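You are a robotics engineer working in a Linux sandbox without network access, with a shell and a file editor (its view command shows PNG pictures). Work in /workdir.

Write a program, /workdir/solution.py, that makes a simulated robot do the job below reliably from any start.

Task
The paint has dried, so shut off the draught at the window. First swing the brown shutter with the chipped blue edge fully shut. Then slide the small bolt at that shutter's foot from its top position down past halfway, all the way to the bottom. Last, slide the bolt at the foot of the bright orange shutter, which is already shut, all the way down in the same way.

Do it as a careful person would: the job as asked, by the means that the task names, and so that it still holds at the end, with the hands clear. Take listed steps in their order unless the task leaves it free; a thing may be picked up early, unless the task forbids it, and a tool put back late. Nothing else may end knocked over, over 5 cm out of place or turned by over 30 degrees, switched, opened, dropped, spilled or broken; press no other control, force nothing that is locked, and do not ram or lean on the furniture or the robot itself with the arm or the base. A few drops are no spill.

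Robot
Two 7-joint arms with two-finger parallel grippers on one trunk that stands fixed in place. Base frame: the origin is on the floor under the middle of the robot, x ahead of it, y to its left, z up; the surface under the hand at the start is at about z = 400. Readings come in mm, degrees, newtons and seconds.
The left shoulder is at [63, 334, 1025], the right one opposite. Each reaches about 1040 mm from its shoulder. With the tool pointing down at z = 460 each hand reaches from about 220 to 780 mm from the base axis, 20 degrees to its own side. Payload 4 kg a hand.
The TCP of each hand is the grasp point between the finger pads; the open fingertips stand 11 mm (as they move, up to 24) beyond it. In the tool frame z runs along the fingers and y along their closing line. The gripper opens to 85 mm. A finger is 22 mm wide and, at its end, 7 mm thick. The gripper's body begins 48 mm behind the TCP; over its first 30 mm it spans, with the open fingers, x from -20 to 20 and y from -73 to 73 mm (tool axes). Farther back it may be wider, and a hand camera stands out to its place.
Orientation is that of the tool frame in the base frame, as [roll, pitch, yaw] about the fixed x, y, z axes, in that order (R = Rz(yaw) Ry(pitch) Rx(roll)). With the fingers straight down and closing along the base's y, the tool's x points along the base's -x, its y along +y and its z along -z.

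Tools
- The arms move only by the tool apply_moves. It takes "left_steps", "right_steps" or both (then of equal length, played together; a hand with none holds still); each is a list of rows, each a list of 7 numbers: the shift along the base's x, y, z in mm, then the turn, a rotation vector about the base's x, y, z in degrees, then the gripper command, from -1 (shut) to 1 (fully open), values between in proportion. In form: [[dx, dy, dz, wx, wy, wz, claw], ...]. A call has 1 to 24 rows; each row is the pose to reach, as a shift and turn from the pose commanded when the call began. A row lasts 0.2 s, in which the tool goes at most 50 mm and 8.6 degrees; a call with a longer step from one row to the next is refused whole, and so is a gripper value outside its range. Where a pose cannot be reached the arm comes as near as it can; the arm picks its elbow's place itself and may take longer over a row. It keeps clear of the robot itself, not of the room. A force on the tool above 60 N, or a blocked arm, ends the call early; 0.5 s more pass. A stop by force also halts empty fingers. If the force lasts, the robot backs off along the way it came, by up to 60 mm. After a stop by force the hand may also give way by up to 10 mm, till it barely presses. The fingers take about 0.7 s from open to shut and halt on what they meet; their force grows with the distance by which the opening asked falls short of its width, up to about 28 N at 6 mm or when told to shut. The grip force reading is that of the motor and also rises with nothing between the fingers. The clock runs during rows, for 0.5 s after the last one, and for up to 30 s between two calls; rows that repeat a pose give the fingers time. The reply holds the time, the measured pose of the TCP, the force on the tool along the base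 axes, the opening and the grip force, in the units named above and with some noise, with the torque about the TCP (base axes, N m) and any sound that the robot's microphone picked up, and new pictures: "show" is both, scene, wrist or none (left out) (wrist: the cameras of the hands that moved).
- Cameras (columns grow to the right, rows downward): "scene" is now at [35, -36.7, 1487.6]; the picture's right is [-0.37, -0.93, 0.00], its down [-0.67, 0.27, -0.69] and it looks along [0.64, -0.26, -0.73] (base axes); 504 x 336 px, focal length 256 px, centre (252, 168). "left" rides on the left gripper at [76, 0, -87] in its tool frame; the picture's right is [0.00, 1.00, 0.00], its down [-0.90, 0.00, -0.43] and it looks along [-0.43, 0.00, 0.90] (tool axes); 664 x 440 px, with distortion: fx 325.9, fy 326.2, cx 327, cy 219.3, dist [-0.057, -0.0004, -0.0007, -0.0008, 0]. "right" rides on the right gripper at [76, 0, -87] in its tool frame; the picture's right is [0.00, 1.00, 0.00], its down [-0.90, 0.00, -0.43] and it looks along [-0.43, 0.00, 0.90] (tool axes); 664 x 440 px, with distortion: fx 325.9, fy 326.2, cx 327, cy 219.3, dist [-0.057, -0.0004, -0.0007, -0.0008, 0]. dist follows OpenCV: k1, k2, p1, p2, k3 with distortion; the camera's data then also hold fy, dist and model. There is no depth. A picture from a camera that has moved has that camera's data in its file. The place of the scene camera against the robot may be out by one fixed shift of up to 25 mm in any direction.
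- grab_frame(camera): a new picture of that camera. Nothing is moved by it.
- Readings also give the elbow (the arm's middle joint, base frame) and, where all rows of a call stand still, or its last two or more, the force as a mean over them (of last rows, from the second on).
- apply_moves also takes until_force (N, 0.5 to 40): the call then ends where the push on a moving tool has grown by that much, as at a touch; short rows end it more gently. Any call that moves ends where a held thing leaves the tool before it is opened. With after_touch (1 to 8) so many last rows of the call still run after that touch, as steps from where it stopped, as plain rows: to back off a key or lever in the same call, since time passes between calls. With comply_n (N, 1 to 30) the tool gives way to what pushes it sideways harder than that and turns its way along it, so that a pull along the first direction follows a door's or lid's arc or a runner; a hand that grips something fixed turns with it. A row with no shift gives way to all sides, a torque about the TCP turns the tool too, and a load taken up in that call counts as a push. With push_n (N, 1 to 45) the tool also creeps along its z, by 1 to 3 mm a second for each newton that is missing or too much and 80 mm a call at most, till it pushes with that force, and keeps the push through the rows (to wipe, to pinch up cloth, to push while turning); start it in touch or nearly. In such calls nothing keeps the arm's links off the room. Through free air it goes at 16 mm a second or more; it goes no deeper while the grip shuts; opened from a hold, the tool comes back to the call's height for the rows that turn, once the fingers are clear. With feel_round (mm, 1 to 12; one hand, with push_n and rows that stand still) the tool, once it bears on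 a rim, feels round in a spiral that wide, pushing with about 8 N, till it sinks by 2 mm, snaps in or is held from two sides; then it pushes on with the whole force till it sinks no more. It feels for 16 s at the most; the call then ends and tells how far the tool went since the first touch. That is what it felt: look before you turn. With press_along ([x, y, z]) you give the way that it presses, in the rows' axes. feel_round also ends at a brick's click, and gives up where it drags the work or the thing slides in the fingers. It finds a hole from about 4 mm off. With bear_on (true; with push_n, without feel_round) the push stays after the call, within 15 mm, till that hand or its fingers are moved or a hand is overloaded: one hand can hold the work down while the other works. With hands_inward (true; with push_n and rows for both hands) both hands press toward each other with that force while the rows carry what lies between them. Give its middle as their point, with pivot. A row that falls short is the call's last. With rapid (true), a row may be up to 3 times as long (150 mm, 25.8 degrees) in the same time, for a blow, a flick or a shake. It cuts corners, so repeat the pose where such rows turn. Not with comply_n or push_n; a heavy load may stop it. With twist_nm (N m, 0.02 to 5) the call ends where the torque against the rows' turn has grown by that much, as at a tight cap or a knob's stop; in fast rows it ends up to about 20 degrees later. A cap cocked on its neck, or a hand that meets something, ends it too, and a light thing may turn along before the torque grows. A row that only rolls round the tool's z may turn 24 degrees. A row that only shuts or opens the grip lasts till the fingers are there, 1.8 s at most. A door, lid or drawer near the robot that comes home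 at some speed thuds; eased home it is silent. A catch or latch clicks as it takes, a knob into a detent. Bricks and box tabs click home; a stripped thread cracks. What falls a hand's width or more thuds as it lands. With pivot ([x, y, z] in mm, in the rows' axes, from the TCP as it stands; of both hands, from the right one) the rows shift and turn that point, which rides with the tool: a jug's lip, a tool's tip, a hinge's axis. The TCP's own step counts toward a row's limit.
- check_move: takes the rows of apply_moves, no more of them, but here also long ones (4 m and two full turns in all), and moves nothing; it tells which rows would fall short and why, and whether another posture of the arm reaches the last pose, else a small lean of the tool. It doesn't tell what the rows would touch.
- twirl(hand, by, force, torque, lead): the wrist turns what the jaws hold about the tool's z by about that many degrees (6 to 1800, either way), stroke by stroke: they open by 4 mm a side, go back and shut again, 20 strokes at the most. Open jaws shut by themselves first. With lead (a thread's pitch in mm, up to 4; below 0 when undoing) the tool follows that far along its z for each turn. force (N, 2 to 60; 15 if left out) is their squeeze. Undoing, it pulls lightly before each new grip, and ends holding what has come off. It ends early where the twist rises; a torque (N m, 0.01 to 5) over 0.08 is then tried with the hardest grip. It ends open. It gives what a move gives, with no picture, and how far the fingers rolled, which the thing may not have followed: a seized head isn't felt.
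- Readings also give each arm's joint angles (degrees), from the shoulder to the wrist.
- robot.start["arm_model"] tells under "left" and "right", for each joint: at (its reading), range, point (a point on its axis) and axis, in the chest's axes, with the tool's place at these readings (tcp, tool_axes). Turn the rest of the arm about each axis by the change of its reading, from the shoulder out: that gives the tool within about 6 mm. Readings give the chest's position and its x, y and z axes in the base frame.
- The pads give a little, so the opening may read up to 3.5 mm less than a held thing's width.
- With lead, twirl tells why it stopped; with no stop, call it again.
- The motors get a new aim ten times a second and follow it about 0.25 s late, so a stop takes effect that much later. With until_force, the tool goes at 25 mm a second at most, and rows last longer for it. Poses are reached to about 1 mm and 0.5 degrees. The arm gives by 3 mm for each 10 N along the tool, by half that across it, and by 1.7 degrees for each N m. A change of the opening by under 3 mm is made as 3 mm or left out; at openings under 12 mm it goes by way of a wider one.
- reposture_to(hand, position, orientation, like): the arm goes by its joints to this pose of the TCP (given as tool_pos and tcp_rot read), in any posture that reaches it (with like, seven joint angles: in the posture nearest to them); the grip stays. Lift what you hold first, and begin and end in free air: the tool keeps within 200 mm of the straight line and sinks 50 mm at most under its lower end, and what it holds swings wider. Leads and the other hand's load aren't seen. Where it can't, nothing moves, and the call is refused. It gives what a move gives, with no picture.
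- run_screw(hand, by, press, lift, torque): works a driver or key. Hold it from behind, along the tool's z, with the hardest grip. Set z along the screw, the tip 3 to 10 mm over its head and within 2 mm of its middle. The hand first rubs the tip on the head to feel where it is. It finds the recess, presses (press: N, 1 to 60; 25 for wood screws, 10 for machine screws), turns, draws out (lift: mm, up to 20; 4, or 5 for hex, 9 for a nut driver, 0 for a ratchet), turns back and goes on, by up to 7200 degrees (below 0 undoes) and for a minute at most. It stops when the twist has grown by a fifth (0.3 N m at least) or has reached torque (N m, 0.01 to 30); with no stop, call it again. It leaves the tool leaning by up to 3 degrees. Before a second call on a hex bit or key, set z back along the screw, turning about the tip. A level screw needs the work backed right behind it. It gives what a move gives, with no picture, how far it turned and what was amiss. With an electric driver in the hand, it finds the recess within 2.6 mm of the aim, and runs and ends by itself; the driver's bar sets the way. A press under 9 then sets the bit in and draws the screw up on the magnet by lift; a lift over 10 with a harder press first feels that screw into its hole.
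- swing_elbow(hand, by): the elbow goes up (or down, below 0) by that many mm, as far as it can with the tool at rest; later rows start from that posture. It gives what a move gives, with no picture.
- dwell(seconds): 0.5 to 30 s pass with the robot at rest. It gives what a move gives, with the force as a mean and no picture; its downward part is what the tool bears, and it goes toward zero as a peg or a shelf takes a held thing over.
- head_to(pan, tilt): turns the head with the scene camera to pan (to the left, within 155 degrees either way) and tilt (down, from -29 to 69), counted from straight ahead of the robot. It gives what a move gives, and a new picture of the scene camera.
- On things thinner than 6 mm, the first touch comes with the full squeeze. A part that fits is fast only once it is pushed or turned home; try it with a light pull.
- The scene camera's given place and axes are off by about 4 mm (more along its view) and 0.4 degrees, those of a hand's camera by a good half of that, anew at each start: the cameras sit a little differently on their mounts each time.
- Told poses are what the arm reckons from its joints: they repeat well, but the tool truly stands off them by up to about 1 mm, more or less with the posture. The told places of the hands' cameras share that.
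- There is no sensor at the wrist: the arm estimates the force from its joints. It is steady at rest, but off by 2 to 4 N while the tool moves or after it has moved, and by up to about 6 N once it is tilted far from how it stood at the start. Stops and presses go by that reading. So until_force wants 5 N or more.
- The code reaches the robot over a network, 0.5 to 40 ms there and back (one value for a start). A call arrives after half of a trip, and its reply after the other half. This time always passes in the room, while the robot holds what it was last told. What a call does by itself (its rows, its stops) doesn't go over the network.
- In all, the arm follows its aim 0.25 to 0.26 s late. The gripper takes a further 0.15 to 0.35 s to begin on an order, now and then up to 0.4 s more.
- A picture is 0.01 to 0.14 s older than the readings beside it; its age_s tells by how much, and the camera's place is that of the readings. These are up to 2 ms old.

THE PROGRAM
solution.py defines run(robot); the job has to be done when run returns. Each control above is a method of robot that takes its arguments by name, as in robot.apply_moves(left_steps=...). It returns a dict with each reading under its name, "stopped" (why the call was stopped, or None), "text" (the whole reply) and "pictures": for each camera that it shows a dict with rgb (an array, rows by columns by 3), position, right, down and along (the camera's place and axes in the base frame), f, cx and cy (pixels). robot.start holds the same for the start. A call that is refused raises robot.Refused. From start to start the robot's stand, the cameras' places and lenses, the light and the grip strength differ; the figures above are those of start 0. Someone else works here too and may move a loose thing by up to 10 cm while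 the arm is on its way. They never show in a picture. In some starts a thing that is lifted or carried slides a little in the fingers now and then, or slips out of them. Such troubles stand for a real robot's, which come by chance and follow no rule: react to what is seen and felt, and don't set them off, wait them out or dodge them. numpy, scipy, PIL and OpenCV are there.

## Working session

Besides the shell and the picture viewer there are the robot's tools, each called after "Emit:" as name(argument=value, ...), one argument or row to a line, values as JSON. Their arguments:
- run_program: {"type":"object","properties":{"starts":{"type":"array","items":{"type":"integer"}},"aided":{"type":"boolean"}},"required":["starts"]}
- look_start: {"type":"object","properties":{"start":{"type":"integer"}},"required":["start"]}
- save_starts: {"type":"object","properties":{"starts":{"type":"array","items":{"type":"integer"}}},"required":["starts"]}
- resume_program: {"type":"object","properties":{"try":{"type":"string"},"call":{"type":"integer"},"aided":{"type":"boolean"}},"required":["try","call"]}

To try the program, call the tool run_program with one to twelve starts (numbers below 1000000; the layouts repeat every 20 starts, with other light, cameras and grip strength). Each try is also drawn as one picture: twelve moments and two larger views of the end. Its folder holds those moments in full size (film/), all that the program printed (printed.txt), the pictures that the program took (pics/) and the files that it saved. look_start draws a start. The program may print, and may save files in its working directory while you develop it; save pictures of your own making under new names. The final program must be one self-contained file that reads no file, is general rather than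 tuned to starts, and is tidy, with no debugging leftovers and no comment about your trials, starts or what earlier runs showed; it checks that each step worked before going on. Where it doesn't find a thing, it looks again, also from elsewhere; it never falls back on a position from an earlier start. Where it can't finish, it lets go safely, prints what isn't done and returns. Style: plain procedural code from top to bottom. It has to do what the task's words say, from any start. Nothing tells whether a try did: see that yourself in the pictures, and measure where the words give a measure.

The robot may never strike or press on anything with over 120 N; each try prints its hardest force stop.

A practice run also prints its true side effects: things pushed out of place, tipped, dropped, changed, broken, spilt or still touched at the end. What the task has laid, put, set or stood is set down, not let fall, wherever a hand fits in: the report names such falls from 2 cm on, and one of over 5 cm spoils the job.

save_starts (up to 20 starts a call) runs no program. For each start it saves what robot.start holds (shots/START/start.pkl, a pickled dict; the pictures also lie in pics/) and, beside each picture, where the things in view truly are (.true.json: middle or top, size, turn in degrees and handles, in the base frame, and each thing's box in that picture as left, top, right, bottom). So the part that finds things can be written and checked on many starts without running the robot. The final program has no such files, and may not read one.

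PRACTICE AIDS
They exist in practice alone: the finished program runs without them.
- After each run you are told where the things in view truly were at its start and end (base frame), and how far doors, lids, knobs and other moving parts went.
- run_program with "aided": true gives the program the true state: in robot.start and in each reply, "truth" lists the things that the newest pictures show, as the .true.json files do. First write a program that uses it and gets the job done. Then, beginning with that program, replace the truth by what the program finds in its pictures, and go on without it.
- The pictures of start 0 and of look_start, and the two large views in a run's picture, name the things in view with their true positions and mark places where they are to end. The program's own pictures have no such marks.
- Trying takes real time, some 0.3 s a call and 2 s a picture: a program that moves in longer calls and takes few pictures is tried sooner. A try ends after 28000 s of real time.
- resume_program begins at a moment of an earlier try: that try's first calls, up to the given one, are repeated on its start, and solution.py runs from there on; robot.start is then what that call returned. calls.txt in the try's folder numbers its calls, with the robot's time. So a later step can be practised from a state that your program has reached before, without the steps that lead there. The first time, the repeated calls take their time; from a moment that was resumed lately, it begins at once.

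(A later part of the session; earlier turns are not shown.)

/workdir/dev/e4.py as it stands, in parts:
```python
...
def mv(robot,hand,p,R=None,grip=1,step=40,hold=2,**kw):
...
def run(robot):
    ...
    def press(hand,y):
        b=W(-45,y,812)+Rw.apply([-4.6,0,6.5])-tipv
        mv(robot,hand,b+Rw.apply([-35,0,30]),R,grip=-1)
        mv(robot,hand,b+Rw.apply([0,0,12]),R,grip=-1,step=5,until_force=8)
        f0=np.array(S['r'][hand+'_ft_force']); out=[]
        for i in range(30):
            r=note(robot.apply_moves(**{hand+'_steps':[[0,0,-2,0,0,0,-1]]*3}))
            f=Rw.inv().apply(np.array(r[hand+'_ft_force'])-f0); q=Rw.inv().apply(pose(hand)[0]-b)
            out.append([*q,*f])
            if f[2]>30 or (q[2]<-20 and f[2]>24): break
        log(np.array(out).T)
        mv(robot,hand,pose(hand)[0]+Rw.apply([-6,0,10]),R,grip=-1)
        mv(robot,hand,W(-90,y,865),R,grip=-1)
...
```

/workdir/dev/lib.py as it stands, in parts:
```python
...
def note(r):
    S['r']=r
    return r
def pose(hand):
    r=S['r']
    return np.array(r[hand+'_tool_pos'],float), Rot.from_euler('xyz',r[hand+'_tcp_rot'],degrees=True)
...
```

```bash
cd /workdir; grep -v "^time\|^left_\|^right_\|^chest\|^head" runs/009_start17/log.txt | cut -c1-330; grep -A7 "^\[\[" runs/009_start3/log.txt | cut -c1-200; grep repost runs/009_start3/log.txt
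```

```text
left to [ 293.8  457.3 1137.3] err 0.6 0.1 F [-1.3, -0.4, -0.3] J [-80.3, -41.0, -26.8, 118.4, -20.1, 63.2, -175.4] elb [7.0, 57.1, 1341.1] None
left to [ 333.5  426.9 1137.3] err 0.9 0.2 F [-3.2, 0.5, -1.7] J [-89.6, -45.0, -35.3, 114.8, -27.6, 67.4, -175.3] elb [51.0, 29.9, 1320.1] None
left to [ 293.8  457.3 1197.3] err 0.9 0.1 F [-1.0, 0.5, -1.6] J [-100.1, -44.9, -23.0, 107.6, -31.4, 80.5, -158.2] elb [107.1, 35.1, 1320.9] None
right to [ 300. -400. 1200.] err 0.5 0.1 F [0.0, -0.8, -0.6] J [55.1, -17.1, 48.3, 86.6, 13.0, 104.6, 175.3] elb [-1.9, -432.0, 1428.1] None
repost left [ 548.6  278.8 1000. ] [ 27.2  15.    0.  120.   30.   30.  140. ] -> [53.5, 23.4, 37.8, 101.4, 24.5, 49.4, 96.0] err 0.23176038719496342 None dt 13.5
{'stopped': None, 'text': 'left hand would fall short: row 2 (row 2: joint 4 at its end (1 is at the shoulder); short by 710.0 mm and 0.0 degrees; no clear posture reaches the last pose from here)', 'left hand would fall short': 'row 2 (row 2: joint 4 at its end (1 is at the shoulder); short by 710.0 mm and 0.0 degrees; no clear
left to [636.  383.3 889.7] err 0.4 0.4 F [-1.9, -0.6, -0.3] J [31.5, 39.0, 33.3, 99.7, 19.7, 28.0, 105.6] elb [290.9, 195.9, 1350.1] None
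left to [700.1 460.  889.7] err 0.5 0.1 F [-2.5, 1.1, -1.5] J [15.5, 43.2, 25.4, 87.5, 18.4, 29.9, 115.7] elb [341.1, 257.9, 1329.8] None
left to [719.4 483.1 889.7] err 13.8 0.1 F [-3.4, -0.8, -0.9] J [13.7, 44.2, 25.2, 85.1, 16.7, 30.4, 118.5] elb [348.0, 265.8, 1324.1] stopped in row 16 (left hand): the force on the tool changed by as much as was asked; the commanded pose now lies on the row's line, as far along as the tool got
left to [664.1 416.9 880. ] err 0.5 0.1 F [-1.2, 1.9, -1.1] J [24.3, 41.5, 30.0, 95.6, 19.3, 26.8, 109.6] elb [319.0, 219.9, 1338.0] None
left to [552.1 510.6 910. ] err 0.5 0.3 F [-0.1, 0.9, -2.5] J [24.8, 29.7, 41.6, 118.2, 29.9, 10.7, 109.4] elb [256.1, 247.0, 1388.0] None
left to [605.8 465.7 910. ] err 0.5 0.3 F [-1.8, 0.9, 0.3] J [27.4, 34.2, 38.2, 108.5, 23.6, 18.5, 110.1] elb [276.1, 225.9, 1371.0] None
left to [659.5 420.8 910. ] err 0.7 0.3 F [-1.0, 1.8, -1.1] J [28.3, 39.3, 34.4, 96.8, 21.1, 27.5, 108.1] elb [300.0, 208.1, 1348.0] None
left to [681.2 415.6 865. ] err 0.4 0.3 F [-1.8, 0.1, -0.9] J [26.6, 45.5, 32.7, 94.5, 20.5, 23.9, 106.0] elb [332.8, 200.0, 1316.9] None
left to [646.7 444.5 865. ] err 1.1 0.3 F [-1.5, 0.8, -1.0] J [26.3, 42.7, 35.0, 102.2, 22.7, 18.4, 105.5] elb [321.0, 207.8, 1332.1] None
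left to [612.2 473.3 865. ] err 0.7 0.2 F [-1.5, 0.6, -1.1] J [25.7, 40.5, 38.0, 109.5, 25.4, 11.7, 105.6] elb [312.0, 216.0, 1342.1] None
left to [577.6 502.2 865. ] err 0.3 0.2 F [-1.4, 0.9, -0.6] J [24.5, 38.4, 41.1, 116.2, 28.0, 5.3, 106.3] elb [303.8, 226.1, 1352.1] None
left to [543.1 531.1 865. ] err 0.6 0.2 F [-1.4, 0.2, -1.0] J [22.6, 36.8, 44.2, 122.1, 30.6, -1.0, 107.7] elb [298.9, 238.1, 1358.9] None
left to [606.8 466.9 868.2] err 0.6 0.7 F [-0.6, 0.6, -0.2] J [21.8, 37.7, 32.6, 107.6, 22.6, 17.1, 110.3] elb [304.2, 239.1, 1354.9] None
left to [629.3 493.8 850.2] err 0.6 0.1 F [-1.8, 0.0, -0.6] J [16.1, 41.5, 30.0, 104.1, 22.9, 14.6, 111.9] elb [331.9, 258.1, 1337.9] None
[[  0.3   0.4   0.3   0.2   0.3   0.2   0.4   0.4   0.3   0.3   0.4   0.6   0.3   0.2   0.4   0.4   0.4   0.4   0.3   0.5   0.3   0.3   0.2   0.3   0.3   0.3   0.3]
 [ -0.   -0.3  -0.5  -0.4  -0.5  -0.2  -0.5  -0.9  -0.8  -0.8  -0.8  -0.8  -0.7  -0.8  -0.8  -0.7  -0.7  -0.8  -0.7  -0.7  -0.6  -0.6  -0.7  -0.8  -0.8  -0.8  -0.9]
 [ 11.    8.7   6.4   4.2   2.    0.2  -1.8  -2.   -2.2  -2.3  -2.7  -4.1  -5.9  -7.7  -9.5 -11.7 -14.  -16.7 -18.2 -20.1 -22.  -24.  -25.9 -27.5 -27.5 -27.6 -27.7]
 [ -0.7   0.6   1.5   1.3   0.5   0.    0.4  -0.4  -1.6  -2.1  -3.1  -3.3  -3.8  -3.3  -4.2  -3.5  -3.7  -3.1  -3.2  -3.4  -2.7  -2.5  -1.9  -1.5  -2.6  -3.5  -4.8]
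 [  0.3  -0.2  -0.3   0.6   0.3   0.4   0.2   0.5   0.5   0.6   1.3   2.1   1.5   1.6   2.1   1.    1.5   0.7   1.1   1.4   1.    0.9   1.8   1.8   2.6   3.7   4.5]
 [ -0.6   0.3   0.8   0.7   0.7   0.7   1.3   3.8   7.5   9.1  12.3  13.4  14.3  13.9  13.3  13.4  12.4  12.3  12.6  12.7  12.3  12.9  13.4  14.6  17.9  21.2  24.6]]
left to [626.3 488.8 820.5] err 13.6 0.8 F [-2.4, 0.0, 0.1] J [16.5, 46.4, 30.5, 105.7, 23.3, 9.2, 109.0] elb [356.0, 248.9, 1312.9] None
left joints allow a turn about the tool's z of: [110.0, -360.0]
left to [612.2 473.3 865. ] err 0.6 0.4 F [-1.3, 1.4, -0.7] J [19.7, 38.3, 31.1, 107.0, 24.6, 16.4, 108.9] elb [310.1, 246.9, 1353.0] None
left to [681.2 415.6 865. ] err 0.6 0.1 F [-1.1, 1.4, -2.1] J [26.9, 45.6, 32.9, 94.3, 20.7, 24.4, 105.4] elb [333.0, 198.1, 1316.0] None
left to [646.7 444.5 865. ] err 0.9 0.2 F [-1.4, 0.3, -1.0] J [26.2, 42.6, 35.0, 102.4, 23.1, 17.8, 105.4] elb [321.0, 208.9, 1332.2] None
left to [612.2 473.3 865. ] err 0.8 0.1 F [-1.5, -0.3, -0.5] J [25.7, 40.4, 37.8, 109.6, 25.6, 11.8, 105.4] elb [310.9, 217.0, 1343.0] None
left to [577.6 502.2 865. ] err 0.6 0.0 F [-0.7, 0.1, -0.8] J [24.1, 38.3, 40.6, 116.0, 28.2, 5.6, 106.2] elb [303.8, 228.1, 1351.9] None
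left to [543.1 531.1 865. ] err 0.7 0.0 F [-0.2, 0.8, 0.4] J [22.3, 36.6, 43.9, 121.9, 30.8, -0.6, 107.6] elb [297.9, 239.8, 1360.0] None
left to [ 490.3  327.6 1000. ] err 1.2 0.3 F [0.0, 1.8, -1.8] J [66.5, 16.1, 53.7, 114.8, 28.2, 43.5, 95.7] elb [115.9, 222.0, 1428.0] None
repost left [220.9 657.1 980. ] [ -76.7   15.     0.   120.   -30.    30.  -140. ] -> [-69.1, -5.3, 7.0, 137.3, -42.8, 21.1, -117.1] err 0.5559148755309893 None dt 11.400000000000006
left to [231.4 778.7 910. ] err 1.0 0.3 F [-1.4, -0.2, -1.1] J [-70.7, 19.7, 12.6, 128.9, -95.7, 22.6, -59.6] elb [101.9, 467.1, 1421.0] None
left to [285.1 733.8 910. ] err 0.8 0.1 F [-1.8, 0.7, -1.2] J [-58.4, 16.7, 12.0, 133.9, -114.8, 16.3, -50.4] elb [119.0, 437.0, 1427.0] None
left to [338.8 688.9 910. ] err 0.8 0.1 F [-1.4, 0.3, -1.3] J [-36.8, 16.0, 20.6, 136.4, -138.2, 12.7, -39.2] elb [151.0, 405.0, 1429.0] None
left to [360.6 683.7 865. ] err 0.6 0.4 F [-1.6, 0.8, -0.2] J [-29.0, 26.0, 27.0, 138.0, -150.1, 23.4, -32.2] elb [221.0, 426.0, 1401.8] None
left to [326.  712.6 865. ] err 0.4 0.2 F [-1.0, -1.2, -1.5] J [-39.8, 25.7, 24.6, 137.1, -139.7, 24.7, -34.5] elb [198.0, 453.2, 1403.0] None
left to [291.5 741.5 865. ] err 1.0 0.4 F [-1.6, 0.0, -1.5] J [-49.8, 26.6, 23.5, 135.9, -130.1, 27.8, -36.5] elb [177.9, 479.0, 1400.1] None
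left to [257.  770.3 865. ] err 1.1 0.2 F [-0.7, 0.4, -1.1] J [-60.3, 27.1, 20.3, 132.4, -118.7, 28.0, -40.5] elb [151.2, 501.0, 1399.0] None
left to [222.5 799.2 865. ] err 1.1 0.3 F [-0.9, 1.0, -1.8] J [-67.6, 28.7, 20.1, 128.6, -108.8, 30.4, -44.9] elb [132.1, 521.0, 1392.8] None
left to [286.1 735.1 868.2] err 1.0 0.3 F [-2.0, 0.3, -1.2] J [-53.3, 23.8, 18.5, 133.8, -120.5, 20.8, -45.4] elb [157.8, 471.0, 1409.1] None
left to [308.6 761.9 850.2] err 0.9 0.3 F [-1.9, 0.2, 0.5] J [-51.7, 29.4, 18.6, 129.0, -122.9, 21.4, -45.6] elb [185.0, 497.0, 1390.0] None
[[ -0.3  -0.3  -0.5  -0.3  -0.3   0.2  -0.2  -0.    0.3   0.2   0.1  -0.2   0.3  -0.    0.    0.    0.    0.    0.   -0.1   0.   -0.2   0.1  -0.1  -0.2  -0.2  -0.2]
 [ -0.5  -0.5  -0.3  -0.4  -0.4  -0.5  -0.3  -0.2  -0.2  -0.1  -0.2  -0.3  -0.2  -0.3  -0.4  -0.2  -0.4  -0.4  -0.4  -0.4  -0.2  -0.3  -0.1  -0.4  -0.4  -0.4  -0.4]
 [  9.4   7.4   5.2   3.4   1.3  -0.5  -1.8  -2.2  -2.4  -2.6  -2.7  -4.1  -6.4  -8.2 -10.7 -13.  -14.4 -16.3 -18.5 -21.  -22.4 -24.7 -26.2 -27.8 -27.9 -28.  -28. ]
 [  0.2   0.2   0.9   0.8   0.6   0.2  -0.1  -0.5  -2.1  -3.5  -4.7  -4.7  -5.   -5.   -5.1  -3.9  -4.4  -4.7  -5.1  -4.5  -4.3  -3.9  -3.8  -4.3  -5.4  -6.8  -7.6]
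 [ -0.7   0.3  -0.6  -1.3  -0.1   0.3   0.2  -0.   -0.2  -0.3  -0.5  -0.6  -1.2  -2.2  -2.   -1.6  -1.5  -0.5  -0.8   0.   -0.2  -0.4  -1.1  -1.4  -2.1  -1.9  -2. ]
 [ -0.5   0.   -0.3  -0.4  -0.2  -0.6  -0.3   3.2   6.8  10.2  13.7  13.1  13.3  13.8  14.3  14.9  15.2  14.2  13.4  13.3  13.8  14.1  14.1  14.5  19.3  22.9  24.7]]
left to [305.  756.9 820.2] err 13.4 1.1 F [-0.3, 1.1, 2.4] J [-48.6, 36.8, 23.0, 130.6, -132.0, 28.4, -37.4] elb [223.0, 524.0, 1360.0] None
left joints allow a turn about the tool's z of: [270.0, -180.0]
left to [291.5 741.5 865. ] err 0.8 0.1 F [-1.2, 0.6, -0.9] J [-52.7, 25.1, 18.5, 132.6, -121.1, 20.5, -45.5] elb [165.0, 476.9, 1405.0] None
left to [360.6 683.7 865. ] err 1.1 0.4 F [-1.4, 2.1, -1.2] J [-26.5, 26.2, 29.4, 137.7, -148.3, 22.6, -34.7] elb [226.2, 420.0, 1401.1] None
left to [326.  712.6 865. ] err 0.6 0.4 F [0.2, 0.8, -1.6] J [-38.6, 26.2, 26.9, 137.3, -137.5, 26.2, -36.6] elb [202.8, 452.1, 1400.9] None
left to [291.5 741.5 865. ] err 0.2 0.4 F [-0.8, -0.1, -0.4] J [-49.2, 26.6, 24.0, 135.8, -130.0, 27.8, -36.4] elb [180.0, 477.8, 1400.2] None
left to [257.  770.3 865. ] err 1.0 0.4 F [-1.5, 0.4, -1.2] J [-59.0, 27.2, 22.0, 132.3, -117.3, 28.6, -42.2] elb [154.9, 500.0, 1398.0] None
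left to [222.5 799.2 865. ] err 0.8 0.2 F [-0.7, 0.8, -1.7] J [-66.3, 29.1, 22.3, 128.6, -108.3, 32.0, -45.7] elb [138.0, 521.8, 1390.9] None
left to [220.9 657.1 980. ] err 0.8 0.4 F [-0.1, 0.7, -0.9] J [-58.4, -5.8, 16.3, 137.8, -39.6, 19.4, -121.0] elb [34.0, 298.9, 1443.9] None
[[ -0.2  -0.1  -0.    0.3   0.   -0.1  -0.1  -0.   -0.   -0.3  -0.2  -0.1   0.1  -0.1   0.1  -0.   -0.   -0.1  -0.    0.1   0.1  -0.   -0.1  -0.1  -0.1  -0.1  -0.1  -0.1  -0.2  -0.2]
 [ -0.1   0.1  -0.    0.1  -0.2  -0.3  -0.3  -0.1  -0.1   0.1  -0.1  -0.1   0.1   0.2   0.1  -0.1  -0.1   0.1  -0.   -0.1  -0.    0.2   0.2   0.2   0.2   0.2   0.2   0.2   0.2   0.2]
 [  9.4   7.7   5.5   3.5   1.2  -0.7  -0.8  -0.9  -1.   -2.8  -4.5  -6.6  -8.2 -10.  -12.3 -13.9 -16.2 -17.9 -20.7 -22.6 -24.7 -25.9 -26.  -26.  -26.1 -26.1 -26.2 -26.2 -26.3 -26.3]
 [  0.7   0.9   1.3   1.4   1.1   0.9   0.4  -1.3  -2.3  -2.3  -2.1  -2.1  -2.3  -2.7  -2.8  -2.7  -2.7  -2.7  -2.5  -2.7  -2.9  -3.4  -4.9  -6.4  -7.7  -9.5 -10.8 -11.6 -13.1 -14.6]
 [  0.1   0.4   0.6   0.4   0.5   0.3   0.3  -0.9  -1.2  -1.   -1.4  -1.6  -1.1  -1.3  -1.3  -1.3  -0.9  -0.9  -1.6  -1.6  -2.1  -2.2  -2.4  -2.6  -2.8  -3.1  -3.8  -4.1  -4.5  -5. ]
 [  0.7   0.8   0.5   0.9   1.3   1.8   4.2   5.9   8.2   8.6   9.2   8.7   8.5   8.7   8.6   8.5   8.5   8.8   8.    7.9   7.7   9.2  11.1  13.1  15.3  17.6  19.8  20.9  23.   25.2]]
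right to [782.1 -61.4 821.9] err 12.1 0.6 F [-1.8, -1.9, 12.7] J [21.0, 57.2, -6.0, 70.1, 36.8, 22.9, 133.8] elb [392.1, -209.2, 1253.1] None
time: 84.0
--
[[  0.1  -0.6   0.3   0.3   0.5   0.3   0.3   0.3   0.3   0.3   0.2   0.1   0.3   0.2   0.2   0.3   0.4   0.3   0.4   0.3   0.5   0.5   0.5   0.5   0.4   0.4   0.4   0.2   0.1]
 [  0.5   0.4   0.6   0.5   0.6   0.5   0.5   0.5   0.5   0.4   0.8   0.5   0.5   0.5   0.5   0.4   0.5   0.5   0.5   0.3   0.5   0.5   0.5   0.5   0.5   0.5   0.5   0.3   0.4]
 [ 10.    7.9   6.2   4.    1.9   0.1  -1.   -1.3  -1.5  -4.   -5.9  -7.6 -10.5 -11.9 -13.7 -16.  -17.9 -19.8 -22.3 -24.2 -25.8 -26.  -26.1 -26.1 -26.2 -26.3 -26.3 -26.7 -26.7]
 [ -0.4  -0.5  -0.1   1.3   0.    0.7   0.2  -0.9  -1.6  -1.4  -0.4  -1.4  -1.6  -1.2  -1.1  -0.3  -0.3  -0.2  -0.5  -0.5  -1.   -2.6  -3.4  -4.8  -6.5  -8.2  -9.7 -10.9 -12.2]
 [  2.4   2.7   1.4   1.6   0.9   0.6   0.9   1.    1.2   1.3   2.    2.5   1.9   1.7   1.4   1.1   1.3   1.2   1.3   1.6   0.8   1.1   1.1   1.1   1.2   1.3   1.6   2.    2.2]
 [  1.2   1.4   1.4   1.8   1.3  -0.1   2.    4.6   5.9   6.9   6.8   6.6   7.3   7.4   7.1   7.3   6.8   7.1   6.6   6.2   5.9   9.   10.4  13.   15.5  18.1  20.7  23.3  25.9]]
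left to [733.4 353.9 821.5] err 13.3 0.9 F [-2.8, -0.7, 8.2] J [-0.5, 47.0, 0.0, 94.8, 38.8, 5.5, 136.3] elb [368.1, 338.1, 1312.0] None
time: 152.4
repost right [ 582.1 -161.8 1000. ] [ 23.8  15.    0.  120.   30.   30.  140. ] -> [13.4, 16.6, -12.1, 107.5, 31.9, 25.9, 137.5] err 0.1548421804833639 None dt 14.5
repost left [603.6 338.2 980. ] [  2.6  15.    0.  120.   30.   30.  140. ] -> [-3.9, 17.0, -7.2, 111.2, 23.4, 18.6, 150.7] err 0.6016289885379243 None dt 5.099999999999994
```

View /workdir/runs/009_start17/film.png

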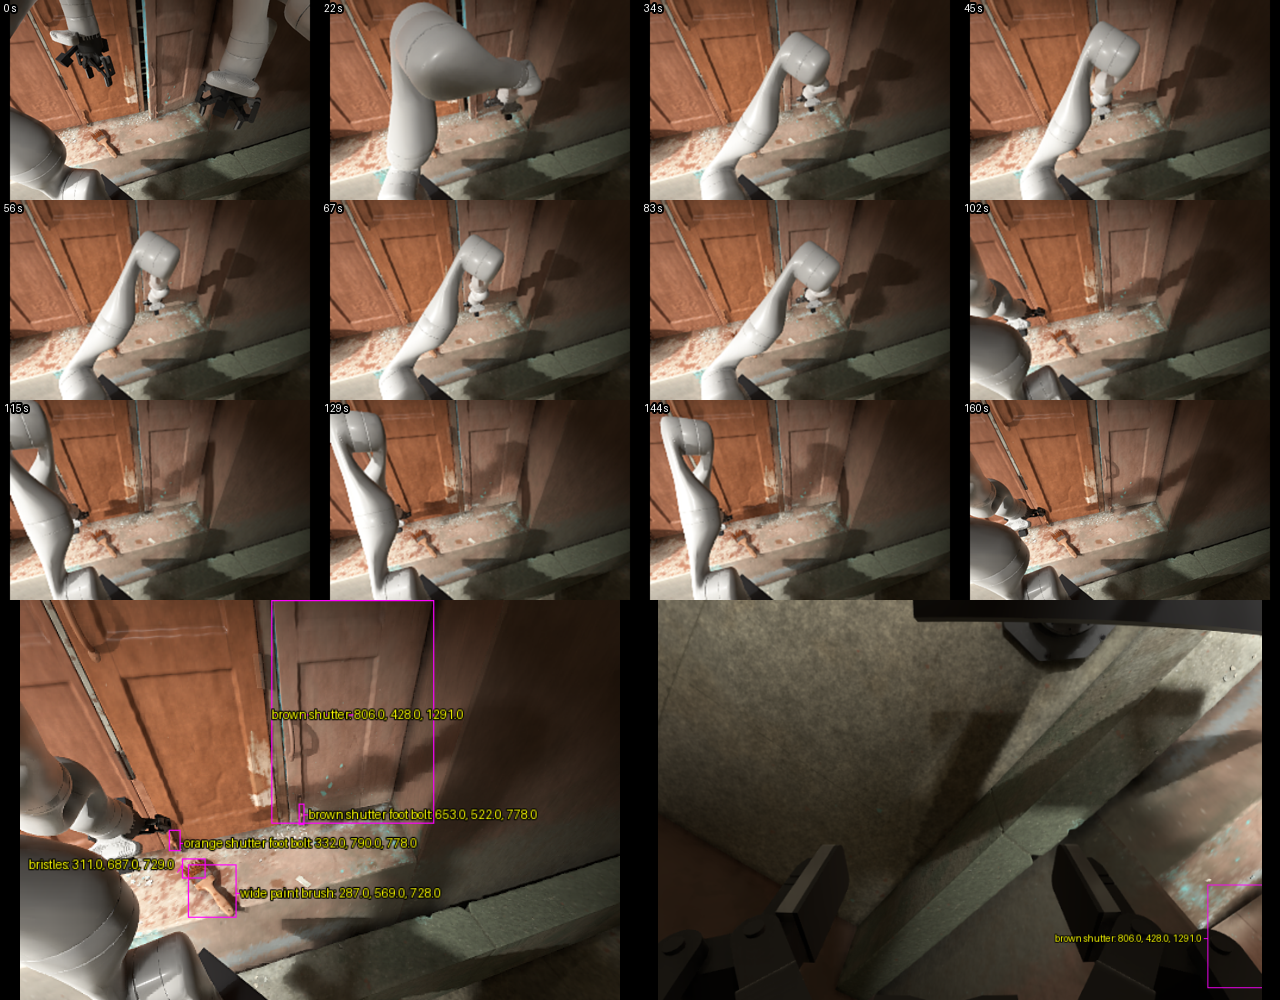

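```bash
cd /workdir; python - <<'E'
s=open('dev/e4.py').read()
s=s.replace("mv(robot,hand,pose(hand)[0]+Rw.apply([-6,0,10]),R,grip=-1)","note(robot.apply_moves(**{hand+'_steps':[[0,0,z,0,0,0,-1] for z in(10,20,30,30)]}))")
open('dev/e4.py','w').write(s)
E
cat dev/lib.py dev/e4.py > solution.py
```

```text
(no output)
```

Emit:
run_program(
  starts=[6,7,8,9,10,1009,1016,37],
  aided=true,
)

```text
start 6: the program ran to its end; ended at 150 s after 134 calls; force stops 0; side effects: none; picture: runs/010_start6/film.png
truly, at the start (base frame, mm): brown shutter middle [731.0, -421.0, 1291.0], turned to 14.3 degrees (shut 0.0, open 72.0); brown shutter foot bolt middle [679.0, -249.0, 803.0], slid to 0.0 (shut 25.0, open 0.0); orange shutter foot bolt middle [814.0, 175.0, 803.0], slid to 0.0 (shut 25.0, open 0.0)
truly, at the end (base frame, mm): brown shutter middle [776.0, -420.0, 1291.0], turned to -0.0 degrees (shut 0.0, open 72.0); brown shutter foot bolt middle [768.0, -241.0, 778.0], slid to 25.0 (shut 25.0, open 0.0); orange shutter foot bolt middle [814.0, 175.0, 778.0], slid to 25.0 (shut 25.0, open 0.0); bristles middle [717.0, 135.0, 729.0], turned to 0.2 degrees (shut 0.0, open 28.0); wide paint brush middle [605.0, 90.0, 728.0], turned 22.0 degrees; plaster chip middle [719.0, 264.0, 725.0], turned 4.0 degrees; plaster chip middle [717.0, 263.0, 722.0], turned -66.0 degrees; plaster chip middle [741.0, 268.0, 725.0], turned 44.0 degrees; plaster chip middle [741.0, 268.0, 722.0], turned -26.0 degrees; plaster chip middle [760.0, 246.0, 721.0], turned -25.0 degrees; plaster chip middle [745.0, 281.0, 722.0], turned -96.0 degrees; plaster chip middle [781.0, 214.0, 722.0], turned -16.0 degrees; plaster chip middle [766.0, 264.0, 722.0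], turned -96.0 degrees; plaster chip middle [744.0, 308.0, 725.0], turned 74.0 degrees; plaster chip middle [743.0, 308.0, 722.0], turned 4.0 degrees; plaster chip middle [730.0, 321.0, 722.0], turned 52.0 degrees
truly, parts that move: brown shutter turns from 0 (shut) to 72 (open) degrees: 14.3 at the start, -0 to 14.3 on the way, -0 at the end; brown shutter foot bolt slides from 25 (shut) to 0 (open) mm: 0 at the start, 0 to 25 on the way, 25 at the end; orange shutter foot bolt slides from 25 (shut) to 0 (open) mm: 0 at the start, 0 to 25 on the way, 25 at the end; bristles turns from 0 (shut) to 28 (open) degrees: 0.2 at the start, 0.2 to 0.2 on the way, 0.2 at the end; orange shutter turns from 0 (shut) to 100 (open) degrees: 0 at the start, 0 to 0 on the way, 0 at the end

start 7: the program ran to its end; ended at 153 s after 136 calls; force stops 0; side effects: none; picture: runs/010_start7/film.png
truly, at the start (base frame, mm): brown shutter middle [735.0, -430.0, 1291.0], turned to 14.3 degrees (shut 0.0, open 72.0); brown shutter foot bolt middle [685.0, -257.0, 803.0], slid to 0.0 (shut 25.0, open 0.0); orange shutter foot bolt middle [824.0, 165.0, 803.0], slid to 0.0 (shut 25.0, open 0.0)
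truly, at the end (base frame, mm): brown shutter middle [779.0, -430.0, 1291.0], turned to -0.0 degrees (shut 0.0, open 72.0); brown shutter foot bolt middle [774.0, -250.0, 778.0], slid to 25.0 (shut 25.0, open 0.0); orange shutter foot bolt middle [824.0, 165.0, 778.0], slid to 25.0 (shut 25.0, open 0.0); bristles middle [727.0, 126.0, 729.0], turned to 0.2 degrees (shut 0.0, open 28.0); wide paint brush middle [615.0, 83.0, 728.0], turned 21.0 degrees; plaster chip middle [730.0, 255.0, 725.0], turned 3.0 degrees; plaster chip middle [729.0, 254.0, 722.0], turned -67.0 degrees; plaster chip middle [753.0, 259.0, 725.0], turned 43.0 degrees; plaster chip middle [752.0, 259.0, 722.0], turned -27.0 degrees; plaster chip middle [771.0, 237.0, 721.0], turned -26.0 degrees; plaster chip middle [756.0, 271.0, 722.0], turned -97.0 degrees; plaster chip middle [792.0, 204.0, 722.0], turned -17.0 degrees; plaster chip middle [778.0, 255.0, 722.0], turned -97.0 degrees; plaster chip middle [756.0, 298.0, 725.0], turned 73.0 degrees; plaster chip middle [755.0, 298.0, 722.0], turned 3.0 degrees; plaster chip middle [742.0, 312.0, 722.0], turned 52.0 degrees
truly, parts that move: brown shutter turns from 0 (shut) to 72 (open) degrees: 14.3 at the start, -0 to 14.3 on the way, -0 at the end; brown shutter foot bolt slides from 25 (shut) to 0 (open) mm: 0 at the start, 0 to 25 on the way, 25 at the end; orange shutter foot bolt slides from 25 (shut) to 0 (open) mm: 0 at the start, 0 to 25 on the way, 25 at the end; bristles turns from 0 (shut) to 28 (open) degrees: 0.2 at the start, 0.2 to 0.2 on the way, 0.2 at the end; orange shutter turns from 0 (shut) to 100 (open) degrees: 0 at the start, 0 to 0 on the way, 0 at the end

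start 8: the program ran to its end; ended at 152 s after 137 calls; force stops 0; side effects: none; picture: runs/010_start8/film.png
truly, at the start (base frame, mm): brown shutter middle [839.0, -323.0, 1291.0], turned to 14.3 degrees (shut 0.0, open 72.0); brown shutter foot bolt middle [759.0, -162.0, 803.0], slid to 0.0 (shut 25.0, open 0.0); orange shutter foot bolt middle [820.0, 278.0, 803.0], slid to 0.0 (shut 25.0, open 0.0)
truly, at the end (base frame, mm): brown shutter middle [883.0, -315.0, 1291.0], turned to -0.0 degrees (shut 0.0, open 72.0); brown shutter foot bolt middle [845.0, -140.0, 778.0], slid to 25.0 (shut 25.0, open 0.0); orange shutter foot bolt middle [820.0, 278.0, 778.0], slid to 25.0 (shut 25.0, open 0.0); bristles middle [731.0, 222.0, 729.0], turned to 0.2 degrees (shut 0.0, open 28.0); wide paint brush middle [629.0, 160.0, 728.0], turned 31.0 degrees; plaster chip middle [712.0, 350.0, 725.0], turned 13.0 degrees; plaster chip middle [710.0, 348.0, 722.0], turned -57.0 degrees; plaster chip middle [733.0, 358.0, 725.0], turned 53.0 degrees; plaster chip middle [732.0, 358.0, 722.0], turned -17.0 degrees; plaster chip middle [755.0, 339.0, 721.0], turned -15.0 degrees; plaster chip middle [734.0, 371.0, 722.0], turned -87.0 degrees; plaster chip middle [781.0, 311.0, 722.0], turned -7.0 degrees; plaster chip middle [758.0, 358.0, 722.0], turned -87.0 degrees; plaster chip middle [729.0, 397.0, 725.0], turned 83.0 degrees; plaster chip middle [728.0, 397.0, 722.0], turned 13.0 degrees; plaster chip middle [713.0, 408.0, 722.0], turned 62.0 degrees
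truly, parts that move: brown shutter turns from 0 (shut) to 72 (open) degrees: 14.3 at the start, -0 to 14.3 on the way, -0 at the end; brown shutter foot bolt slides from 25 (shut) to 0 (open) mm: 0 at the start, 0 to 25 on the way, 25 at the end; orange shutter foot bolt slides from 25 (shut) to 0 (open) mm: 0 at the start, 0 to 25 on the way, 25 at the end; bristles turns from 0 (shut) to 28 (open) degrees: 0.2 at the start, 0.2 to 0.2 on the way, 0.2 at the end; orange shutter turns from 0 (shut) to 100 (open) degrees: 0 at the start, 0 to 0 on the way, 0 at the end

start 9: the program ran to its end; ended at 161 s after 135 calls; force stops 1, the hardest at 60 N; side effects: none; picture: runs/010_start9/film.png
truly, at the start (base frame, mm): brown shutter middle [779.0, -220.0, 1291.0], turned to 14.3 degrees (shut 0.0, open 72.0); brown shutter foot bolt middle [690.0, -64.0, 803.0], slid to 0.0 (shut 25.0, open 0.0); orange shutter foot bolt middle [727.0, 379.0, 803.0], slid to 0.0 (shut 25.0, open 0.0)
truly, at the end (base frame, mm): brown shutter middle [822.0, -210.0, 1291.0], turned to -0.0 degrees (shut 0.0, open 72.0); brown shutter foot bolt middle [775.0, -36.0, 778.0], slid to 25.0 (shut 25.0, open 0.0); orange shutter foot bolt middle [727.0, 379.0, 778.0], slid to 25.0 (shut 25.0, open 0.0); bristles middle [641.0, 319.0, 729.0], turned to 0.2 degrees (shut 0.0, open 28.0); wide paint brush middle [542.0, 250.0, 728.0], turned 35.0 degrees; plaster chip middle [615.0, 445.0, 725.0], turned 17.0 degrees; plaster chip middle [636.0, 454.0, 725.0], turned 57.0 degrees; plaster chip middle [635.0, 454.0, 722.0], turned -13.0 degrees; plaster chip middle [659.0, 437.0, 721.0], turned -12.0 degrees; plaster chip middle [636.0, 467.0, 722.0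], turned -83.0 degrees; plaster chip middle [686.0, 410.0, 722.0], turned -3.0 degrees; plaster chip middle [661.0, 456.0, 722.0], turned -83.0 degrees; plaster chip middle [630.0, 493.0, 725.0], turned 87.0 degrees; plaster chip middle [629.0, 493.0, 722.0], turned 17.0 degrees; plaster chip middle [686.0, 445.0, 722.0], turned -73.0 degrees; plaster chip middle [654.0, 484.0, 722.0], turned 27.0 degrees
truly, parts that move: brown shutter turns from 0 (shut) to 72 (open) degrees: 14.3 at the start, -0 to 14.3 on the way, -0 at the end; brown shutter foot bolt slides from 25 (shut) to 0 (open) mm: 0 at the start, 0 to 25 on the way, 25 at the end; orange shutter foot bolt slides from 25 (shut) to 0 (open) mm: 0 at the start, 0 to 25 on the way, 25 at the end; bristles turns from 0 (shut) to 28 (open) degrees: 0.2 at the start, 0.2 to 0.2 on the way, 0.2 at the end; orange shutter turns from 0 (shut) to 100 (open) degrees: 0 at the start, 0 to 0 on the way, 0 at the end

start 10: the program ran to its end; ended at 159 s after 136 calls; force stops 0; side effects: none; picture: runs/010_start10/film.png
truly, at the start (base frame, mm): brown shutter middle [779.0, -309.0, 1291.0], turned to 14.3 degrees (shut 0.0, open 72.0); brown shutter foot bolt middle [706.0, -145.0, 803.0], slid to 0.0 (shut 25.0, open 0.0); orange shutter foot bolt middle [784.0, 292.0, 803.0], slid to 0.0 (shut 25.0, open 0.0)
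truly, at the end (base frame, mm): brown shutter middle [823.0, -303.0, 1291.0], turned to -0.0 degrees (shut 0.0, open 72.0); brown shutter foot bolt middle [792.0, -126.0, 778.0], slid to 25.0 (shut 25.0, open 0.0); orange shutter foot bolt middle [784.0, 292.0, 778.0], slid to 25.0 (shut 25.0, open 0.0); bristles middle [693.0, 240.0, 729.0], turned to 0.2 degrees (shut 0.0, open 28.0); wide paint brush middle [588.0, 182.0, 728.0], turned 29.0 degrees; plaster chip middle [679.0, 369.0, 725.0], turned 11.0 degrees; plaster chip middle [677.0, 367.0, 722.0], turned -59.0 degrees; plaster chip middle [700.0, 376.0, 725.0], turned 51.0 degrees; plaster chip middle [699.0, 376.0, 722.0], turned -19.0 degrees; plaster chip middle [679.0, 397.0, 722.0], turned -69.0 degrees; plaster chip middle [722.0, 356.0, 721.0], turned -18.0 degrees; plaster chip middle [702.0, 389.0, 722.0], turned -89.0 degrees; plaster chip middle [746.0, 327.0, 722.0], turned -9.0 degrees; plaster chip middle [725.0, 375.0, 722.0], turned -89.0 degrees; plaster chip middle [698.0, 415.0, 725.0], turned 81.0 degrees; plaster chip middle [697.0, 415.0, 722.0], turned 11.0 degrees
truly, parts that move: brown shutter turns from 0 (shut) to 72 (open) degrees: 14.3 at the start, -0 to 14.3 on the way, -0 at the end; brown shutter foot bolt slides from 25 (shut) to 0 (open) mm: 0 at the start, 0 to 25 on the way, 25 at the end; orange shutter foot bolt slides from 25 (shut) to 0 (open) mm: 0 at the start, 0 to 25 on the way, 25 at the end; bristles turns from 0 (shut) to 28 (open) degrees: 0.2 at the start, 0.2 to 0.2 on the way, 0.2 at the end; orange shutter turns from 0 (shut) to 100 (open) degrees: 0 at the start, 0 to 0 on the way, 0 at the end

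start 1009: the program ran to its end; ended at 156 s after 135 calls; force stops 1, the hardest at 60 N; side effects: none; picture: runs/010_start1009/film.png
truly, at the start (base frame, mm): brown shutter middle [779.0, -220.0, 1291.0], turned to 14.3 degrees (shut 0.0, open 72.0); brown shutter foot bolt middle [690.0, -64.0, 803.0], slid to 0.0 (shut 25.0, open 0.0); orange shutter foot bolt middle [727.0, 379.0, 803.0], slid to 0.0 (shut 25.0, open 0.0); orange shutter middle [772.0, 225.0, 1292.0], turned to 0.0 degrees (shut 0.0, open 100.0)
truly, at the end (base frame, mm): brown shutter middle [822.0, -210.0, 1291.0], turned to 0.0 degrees (shut 0.0, open 72.0); brown shutter foot bolt middle [775.0, -36.0, 778.0], slid to 25.0 (shut 25.0, open 0.0); orange shutter foot bolt middle [727.0, 379.0, 778.0], slid to 25.0 (shut 25.0, open 0.0); bristles middle [641.0, 319.0, 729.0], turned to 0.2 degrees (shut 0.0, open 28.0); wide paint brush middle [542.0, 250.0, 728.0], turned 35.0 degrees; plaster chip middle [615.0, 445.0, 725.0], turned 17.0 degrees; plaster chip middle [613.0, 443.0, 722.0], turned -53.0 degrees; plaster chip middle [636.0, 454.0, 725.0], turned 57.0 degrees; plaster chip middle [635.0, 454.0, 722.0], turned -13.0 degrees; plaster chip middle [613.0, 473.0, 722.0], turned -63.0 degrees; plaster chip middle [659.0, 437.0, 721.0], turned -12.0 degrees; plaster chip middle [636.0, 467.0, 722.0], turned -83.0 degrees; plaster chip middle [686.0, 410.0, 722.0], turned -3.0 degrees; plaster chip middle [661.0, 456.0, 722.0], turned -83.0 degrees; plaster chip middle [630.0, 493.0, 725.0], turned 87.0 degrees; plaster chip middle [629.0, 493.0, 722.0], turned 17.0 degrees
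truly, parts that move: brown shutter turns from 0 (shut) to 72 (open) degrees: 14.3 at the start, -0 to 14.3 on the way, 0 at the end; brown shutter foot bolt slides from 25 (shut) to 0 (open) mm: 0 at the start, 0 to 25 on the way, 25 at the end; orange shutter foot bolt slides from 25 (shut) to 0 (open) mm: 0 at the start, 0 to 25 on the way, 25 at the end; orange shutter turns from 0 (shut) to 100 (open) degrees: 0 at the start, 0 to 0 on the way, 0 at the end; bristles turns from 0 (shut) to 28 (open) degrees: 0.2 at the start, 0.2 to 0.2 on the way, 0.2 at the end

start 1016: the program ran to its end; ended at 151 s after 137 calls; force stops 0; side effects: none; picture: runs/010_start1016/film.png
truly, at the start (base frame, mm): brown shutter middle [779.0, -428.0, 1291.0], turned to 14.3 degrees (shut 0.0, open 72.0); brown shutter foot bolt middle [727.0, -256.0, 803.0], slid to 0.0 (shut 25.0, open 0.0); orange shutter foot bolt middle [861.0, 168.0, 803.0], slid to 0.0 (shut 25.0, open 0.0)
truly, at the end (base frame, mm): brown shutter middle [823.0, -427.0, 1291.0], turned to -0.0 degrees (shut 0.0, open 72.0); brown shutter foot bolt middle [815.0, -248.0, 778.0], slid to 25.0 (shut 25.0, open 0.0); orange shutter foot bolt middle [861.0, 168.0, 778.0], slid to 25.0 (shut 25.0, open 0.0); bristles middle [764.0, 128.0, 729.0], turned to 0.2 degrees (shut 0.0, open 28.0); wide paint brush middle [652.0, 83.0, 728.0], turned 22.0 degrees; plaster chip middle [764.0, 256.0, 722.0], turned -66.0 degrees; plaster chip middle [788.0, 261.0, 725.0], turned 44.0 degrees; plaster chip middle [788.0, 261.0, 722.0], turned -26.0 degrees; plaster chip middle [807.0, 239.0, 721.0], turned -25.0 degrees; plaster chip middle [792.0, 274.0, 722.0], turned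 -96.0 degrees; plaster chip middle [828.0, 207.0, 722.0], turned -16.0 degrees; plaster chip middle [813.0, 258.0, 722.0], turned -96.0 degrees; plaster chip middle [791.0, 301.0, 725.0], turned 74.0 degrees; plaster chip middle [791.0, 301.0, 722.0], turned 4.0 degrees; plaster chip middle [836.0, 241.0, 722.0], turned -86.0 degrees; plaster chip middle [813.0, 286.0, 722.0], turned 14.0 degrees
truly, parts that move: brown shutter turns from 0 (shut) to 72 (open) degrees: 14.3 at the start, -0 to 14.3 on the way, -0 at the end; brown shutter foot bolt slides from 25 (shut) to 0 (open) mm: 0 at the start, 0 to 25 on the way, 25 at the end; orange shutter foot bolt slides from 25 (shut) to 0 (open) mm: 0 at the start, 0 to 25 on the way, 25 at the end; bristles turns from 0 (shut) to 28 (open) degrees: 0.2 at the start, 0.2 to 0.2 on the way, 0.2 at the end; orange shutter turns from 0 (shut) to 100 (open) degrees: 0 at the start, 0 to 0 on the way, 0 at the end

start 37: the program ran to its end; ended at 163 s after 131 calls; force stops 0; side effects: none; picture: runs/010_start37/film.png
truly, at the start (base frame, mm): brown shutter middle [782.0, 391.0, 1291.0], turned to 14.3 degrees (shut 0.0, open 72.0); brown shutter foot bolt middle [610.0, 443.0, 803.0], slid to 0.0 (shut 25.0, open 0.0); orange shutter foot bolt middle [332.0, 790.0, 803.0], slid to 0.0 (shut 25.0, open 0.0); orange shutter middle [471.0, 709.0, 1292.0], turned to 0.0 degrees (shut 0.0, open 100.0)
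truly, at the end (base frame, mm): brown shutter middle [806.0, 428.0, 1291.0], turned to -0.0 degrees (shut 0.0, open 72.0); orange shutter foot bolt middle [332.0, 790.0, 778.0], slid to 25.0 (shut 25.0, open 0.0); bristles middle [311.0, 687.0, 729.0], turned to 0.2 degrees (shut 0.0, open 28.0); wide paint brush middle [287.0, 569.0, 728.0], turned 78.0 degrees; plaster chip middle [205.0, 760.0, 725.0], turned 60.0 degrees; plaster chip middle [205.0, 758.0, 722.0], turned -10.0 degrees; plaster chip middle [214.0, 781.0, 725.0], turned 100.0 degrees; plaster chip middle [214.0, 781.0, 722.0], turned 30.0 degrees; plaster chip middle [243.0, 785.0, 721.0], turned 31.0 degrees; plaster chip middle [206.0, 791.0, 722.0], turned -40.0 degrees; plaster chip middle [281.0, 784.0, 722.0], turned 40.0 degrees; plaster chip middle [231.0, 800.0, 722.0], turned -40.0 degrees; plaster chip middle [183.0, 805.0, 725.0], turned 130.0 degrees; plaster chip middle [182.0, 805.0, 722.0], turned 60.0 degrees; plaster chip middle [164.0, 801.0, 722.0], turned 109.0 degrees; plaster chip middle [257.0, 809.0, 722.0], turned -30.0 degrees
truly, parts that move: brown shutter turns from 0 (shut) to 72 (open) degrees: 14.3 at the start, -0 to 14.3 on the way, -0 at the end; brown shutter foot bolt slides from 25 (shut) to 0 (open) mm: 0 at the start, 0 to 25 on the way, 25 at the end; orange shutter foot bolt slides from 25 (shut) to 0 (open) mm: 0 at the start, 0 to 25 on the way, 25 at the end; orange shutter turns from 0 (shut) to 100 (open) degrees: 0 at the start, 0 to 0 on the way, 0 at the end; bristles turns from 0 (shut) to 28 (open) degrees: 0.2 at the start, 0.2 to 0.2 on the way, 0.2 at the end
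```

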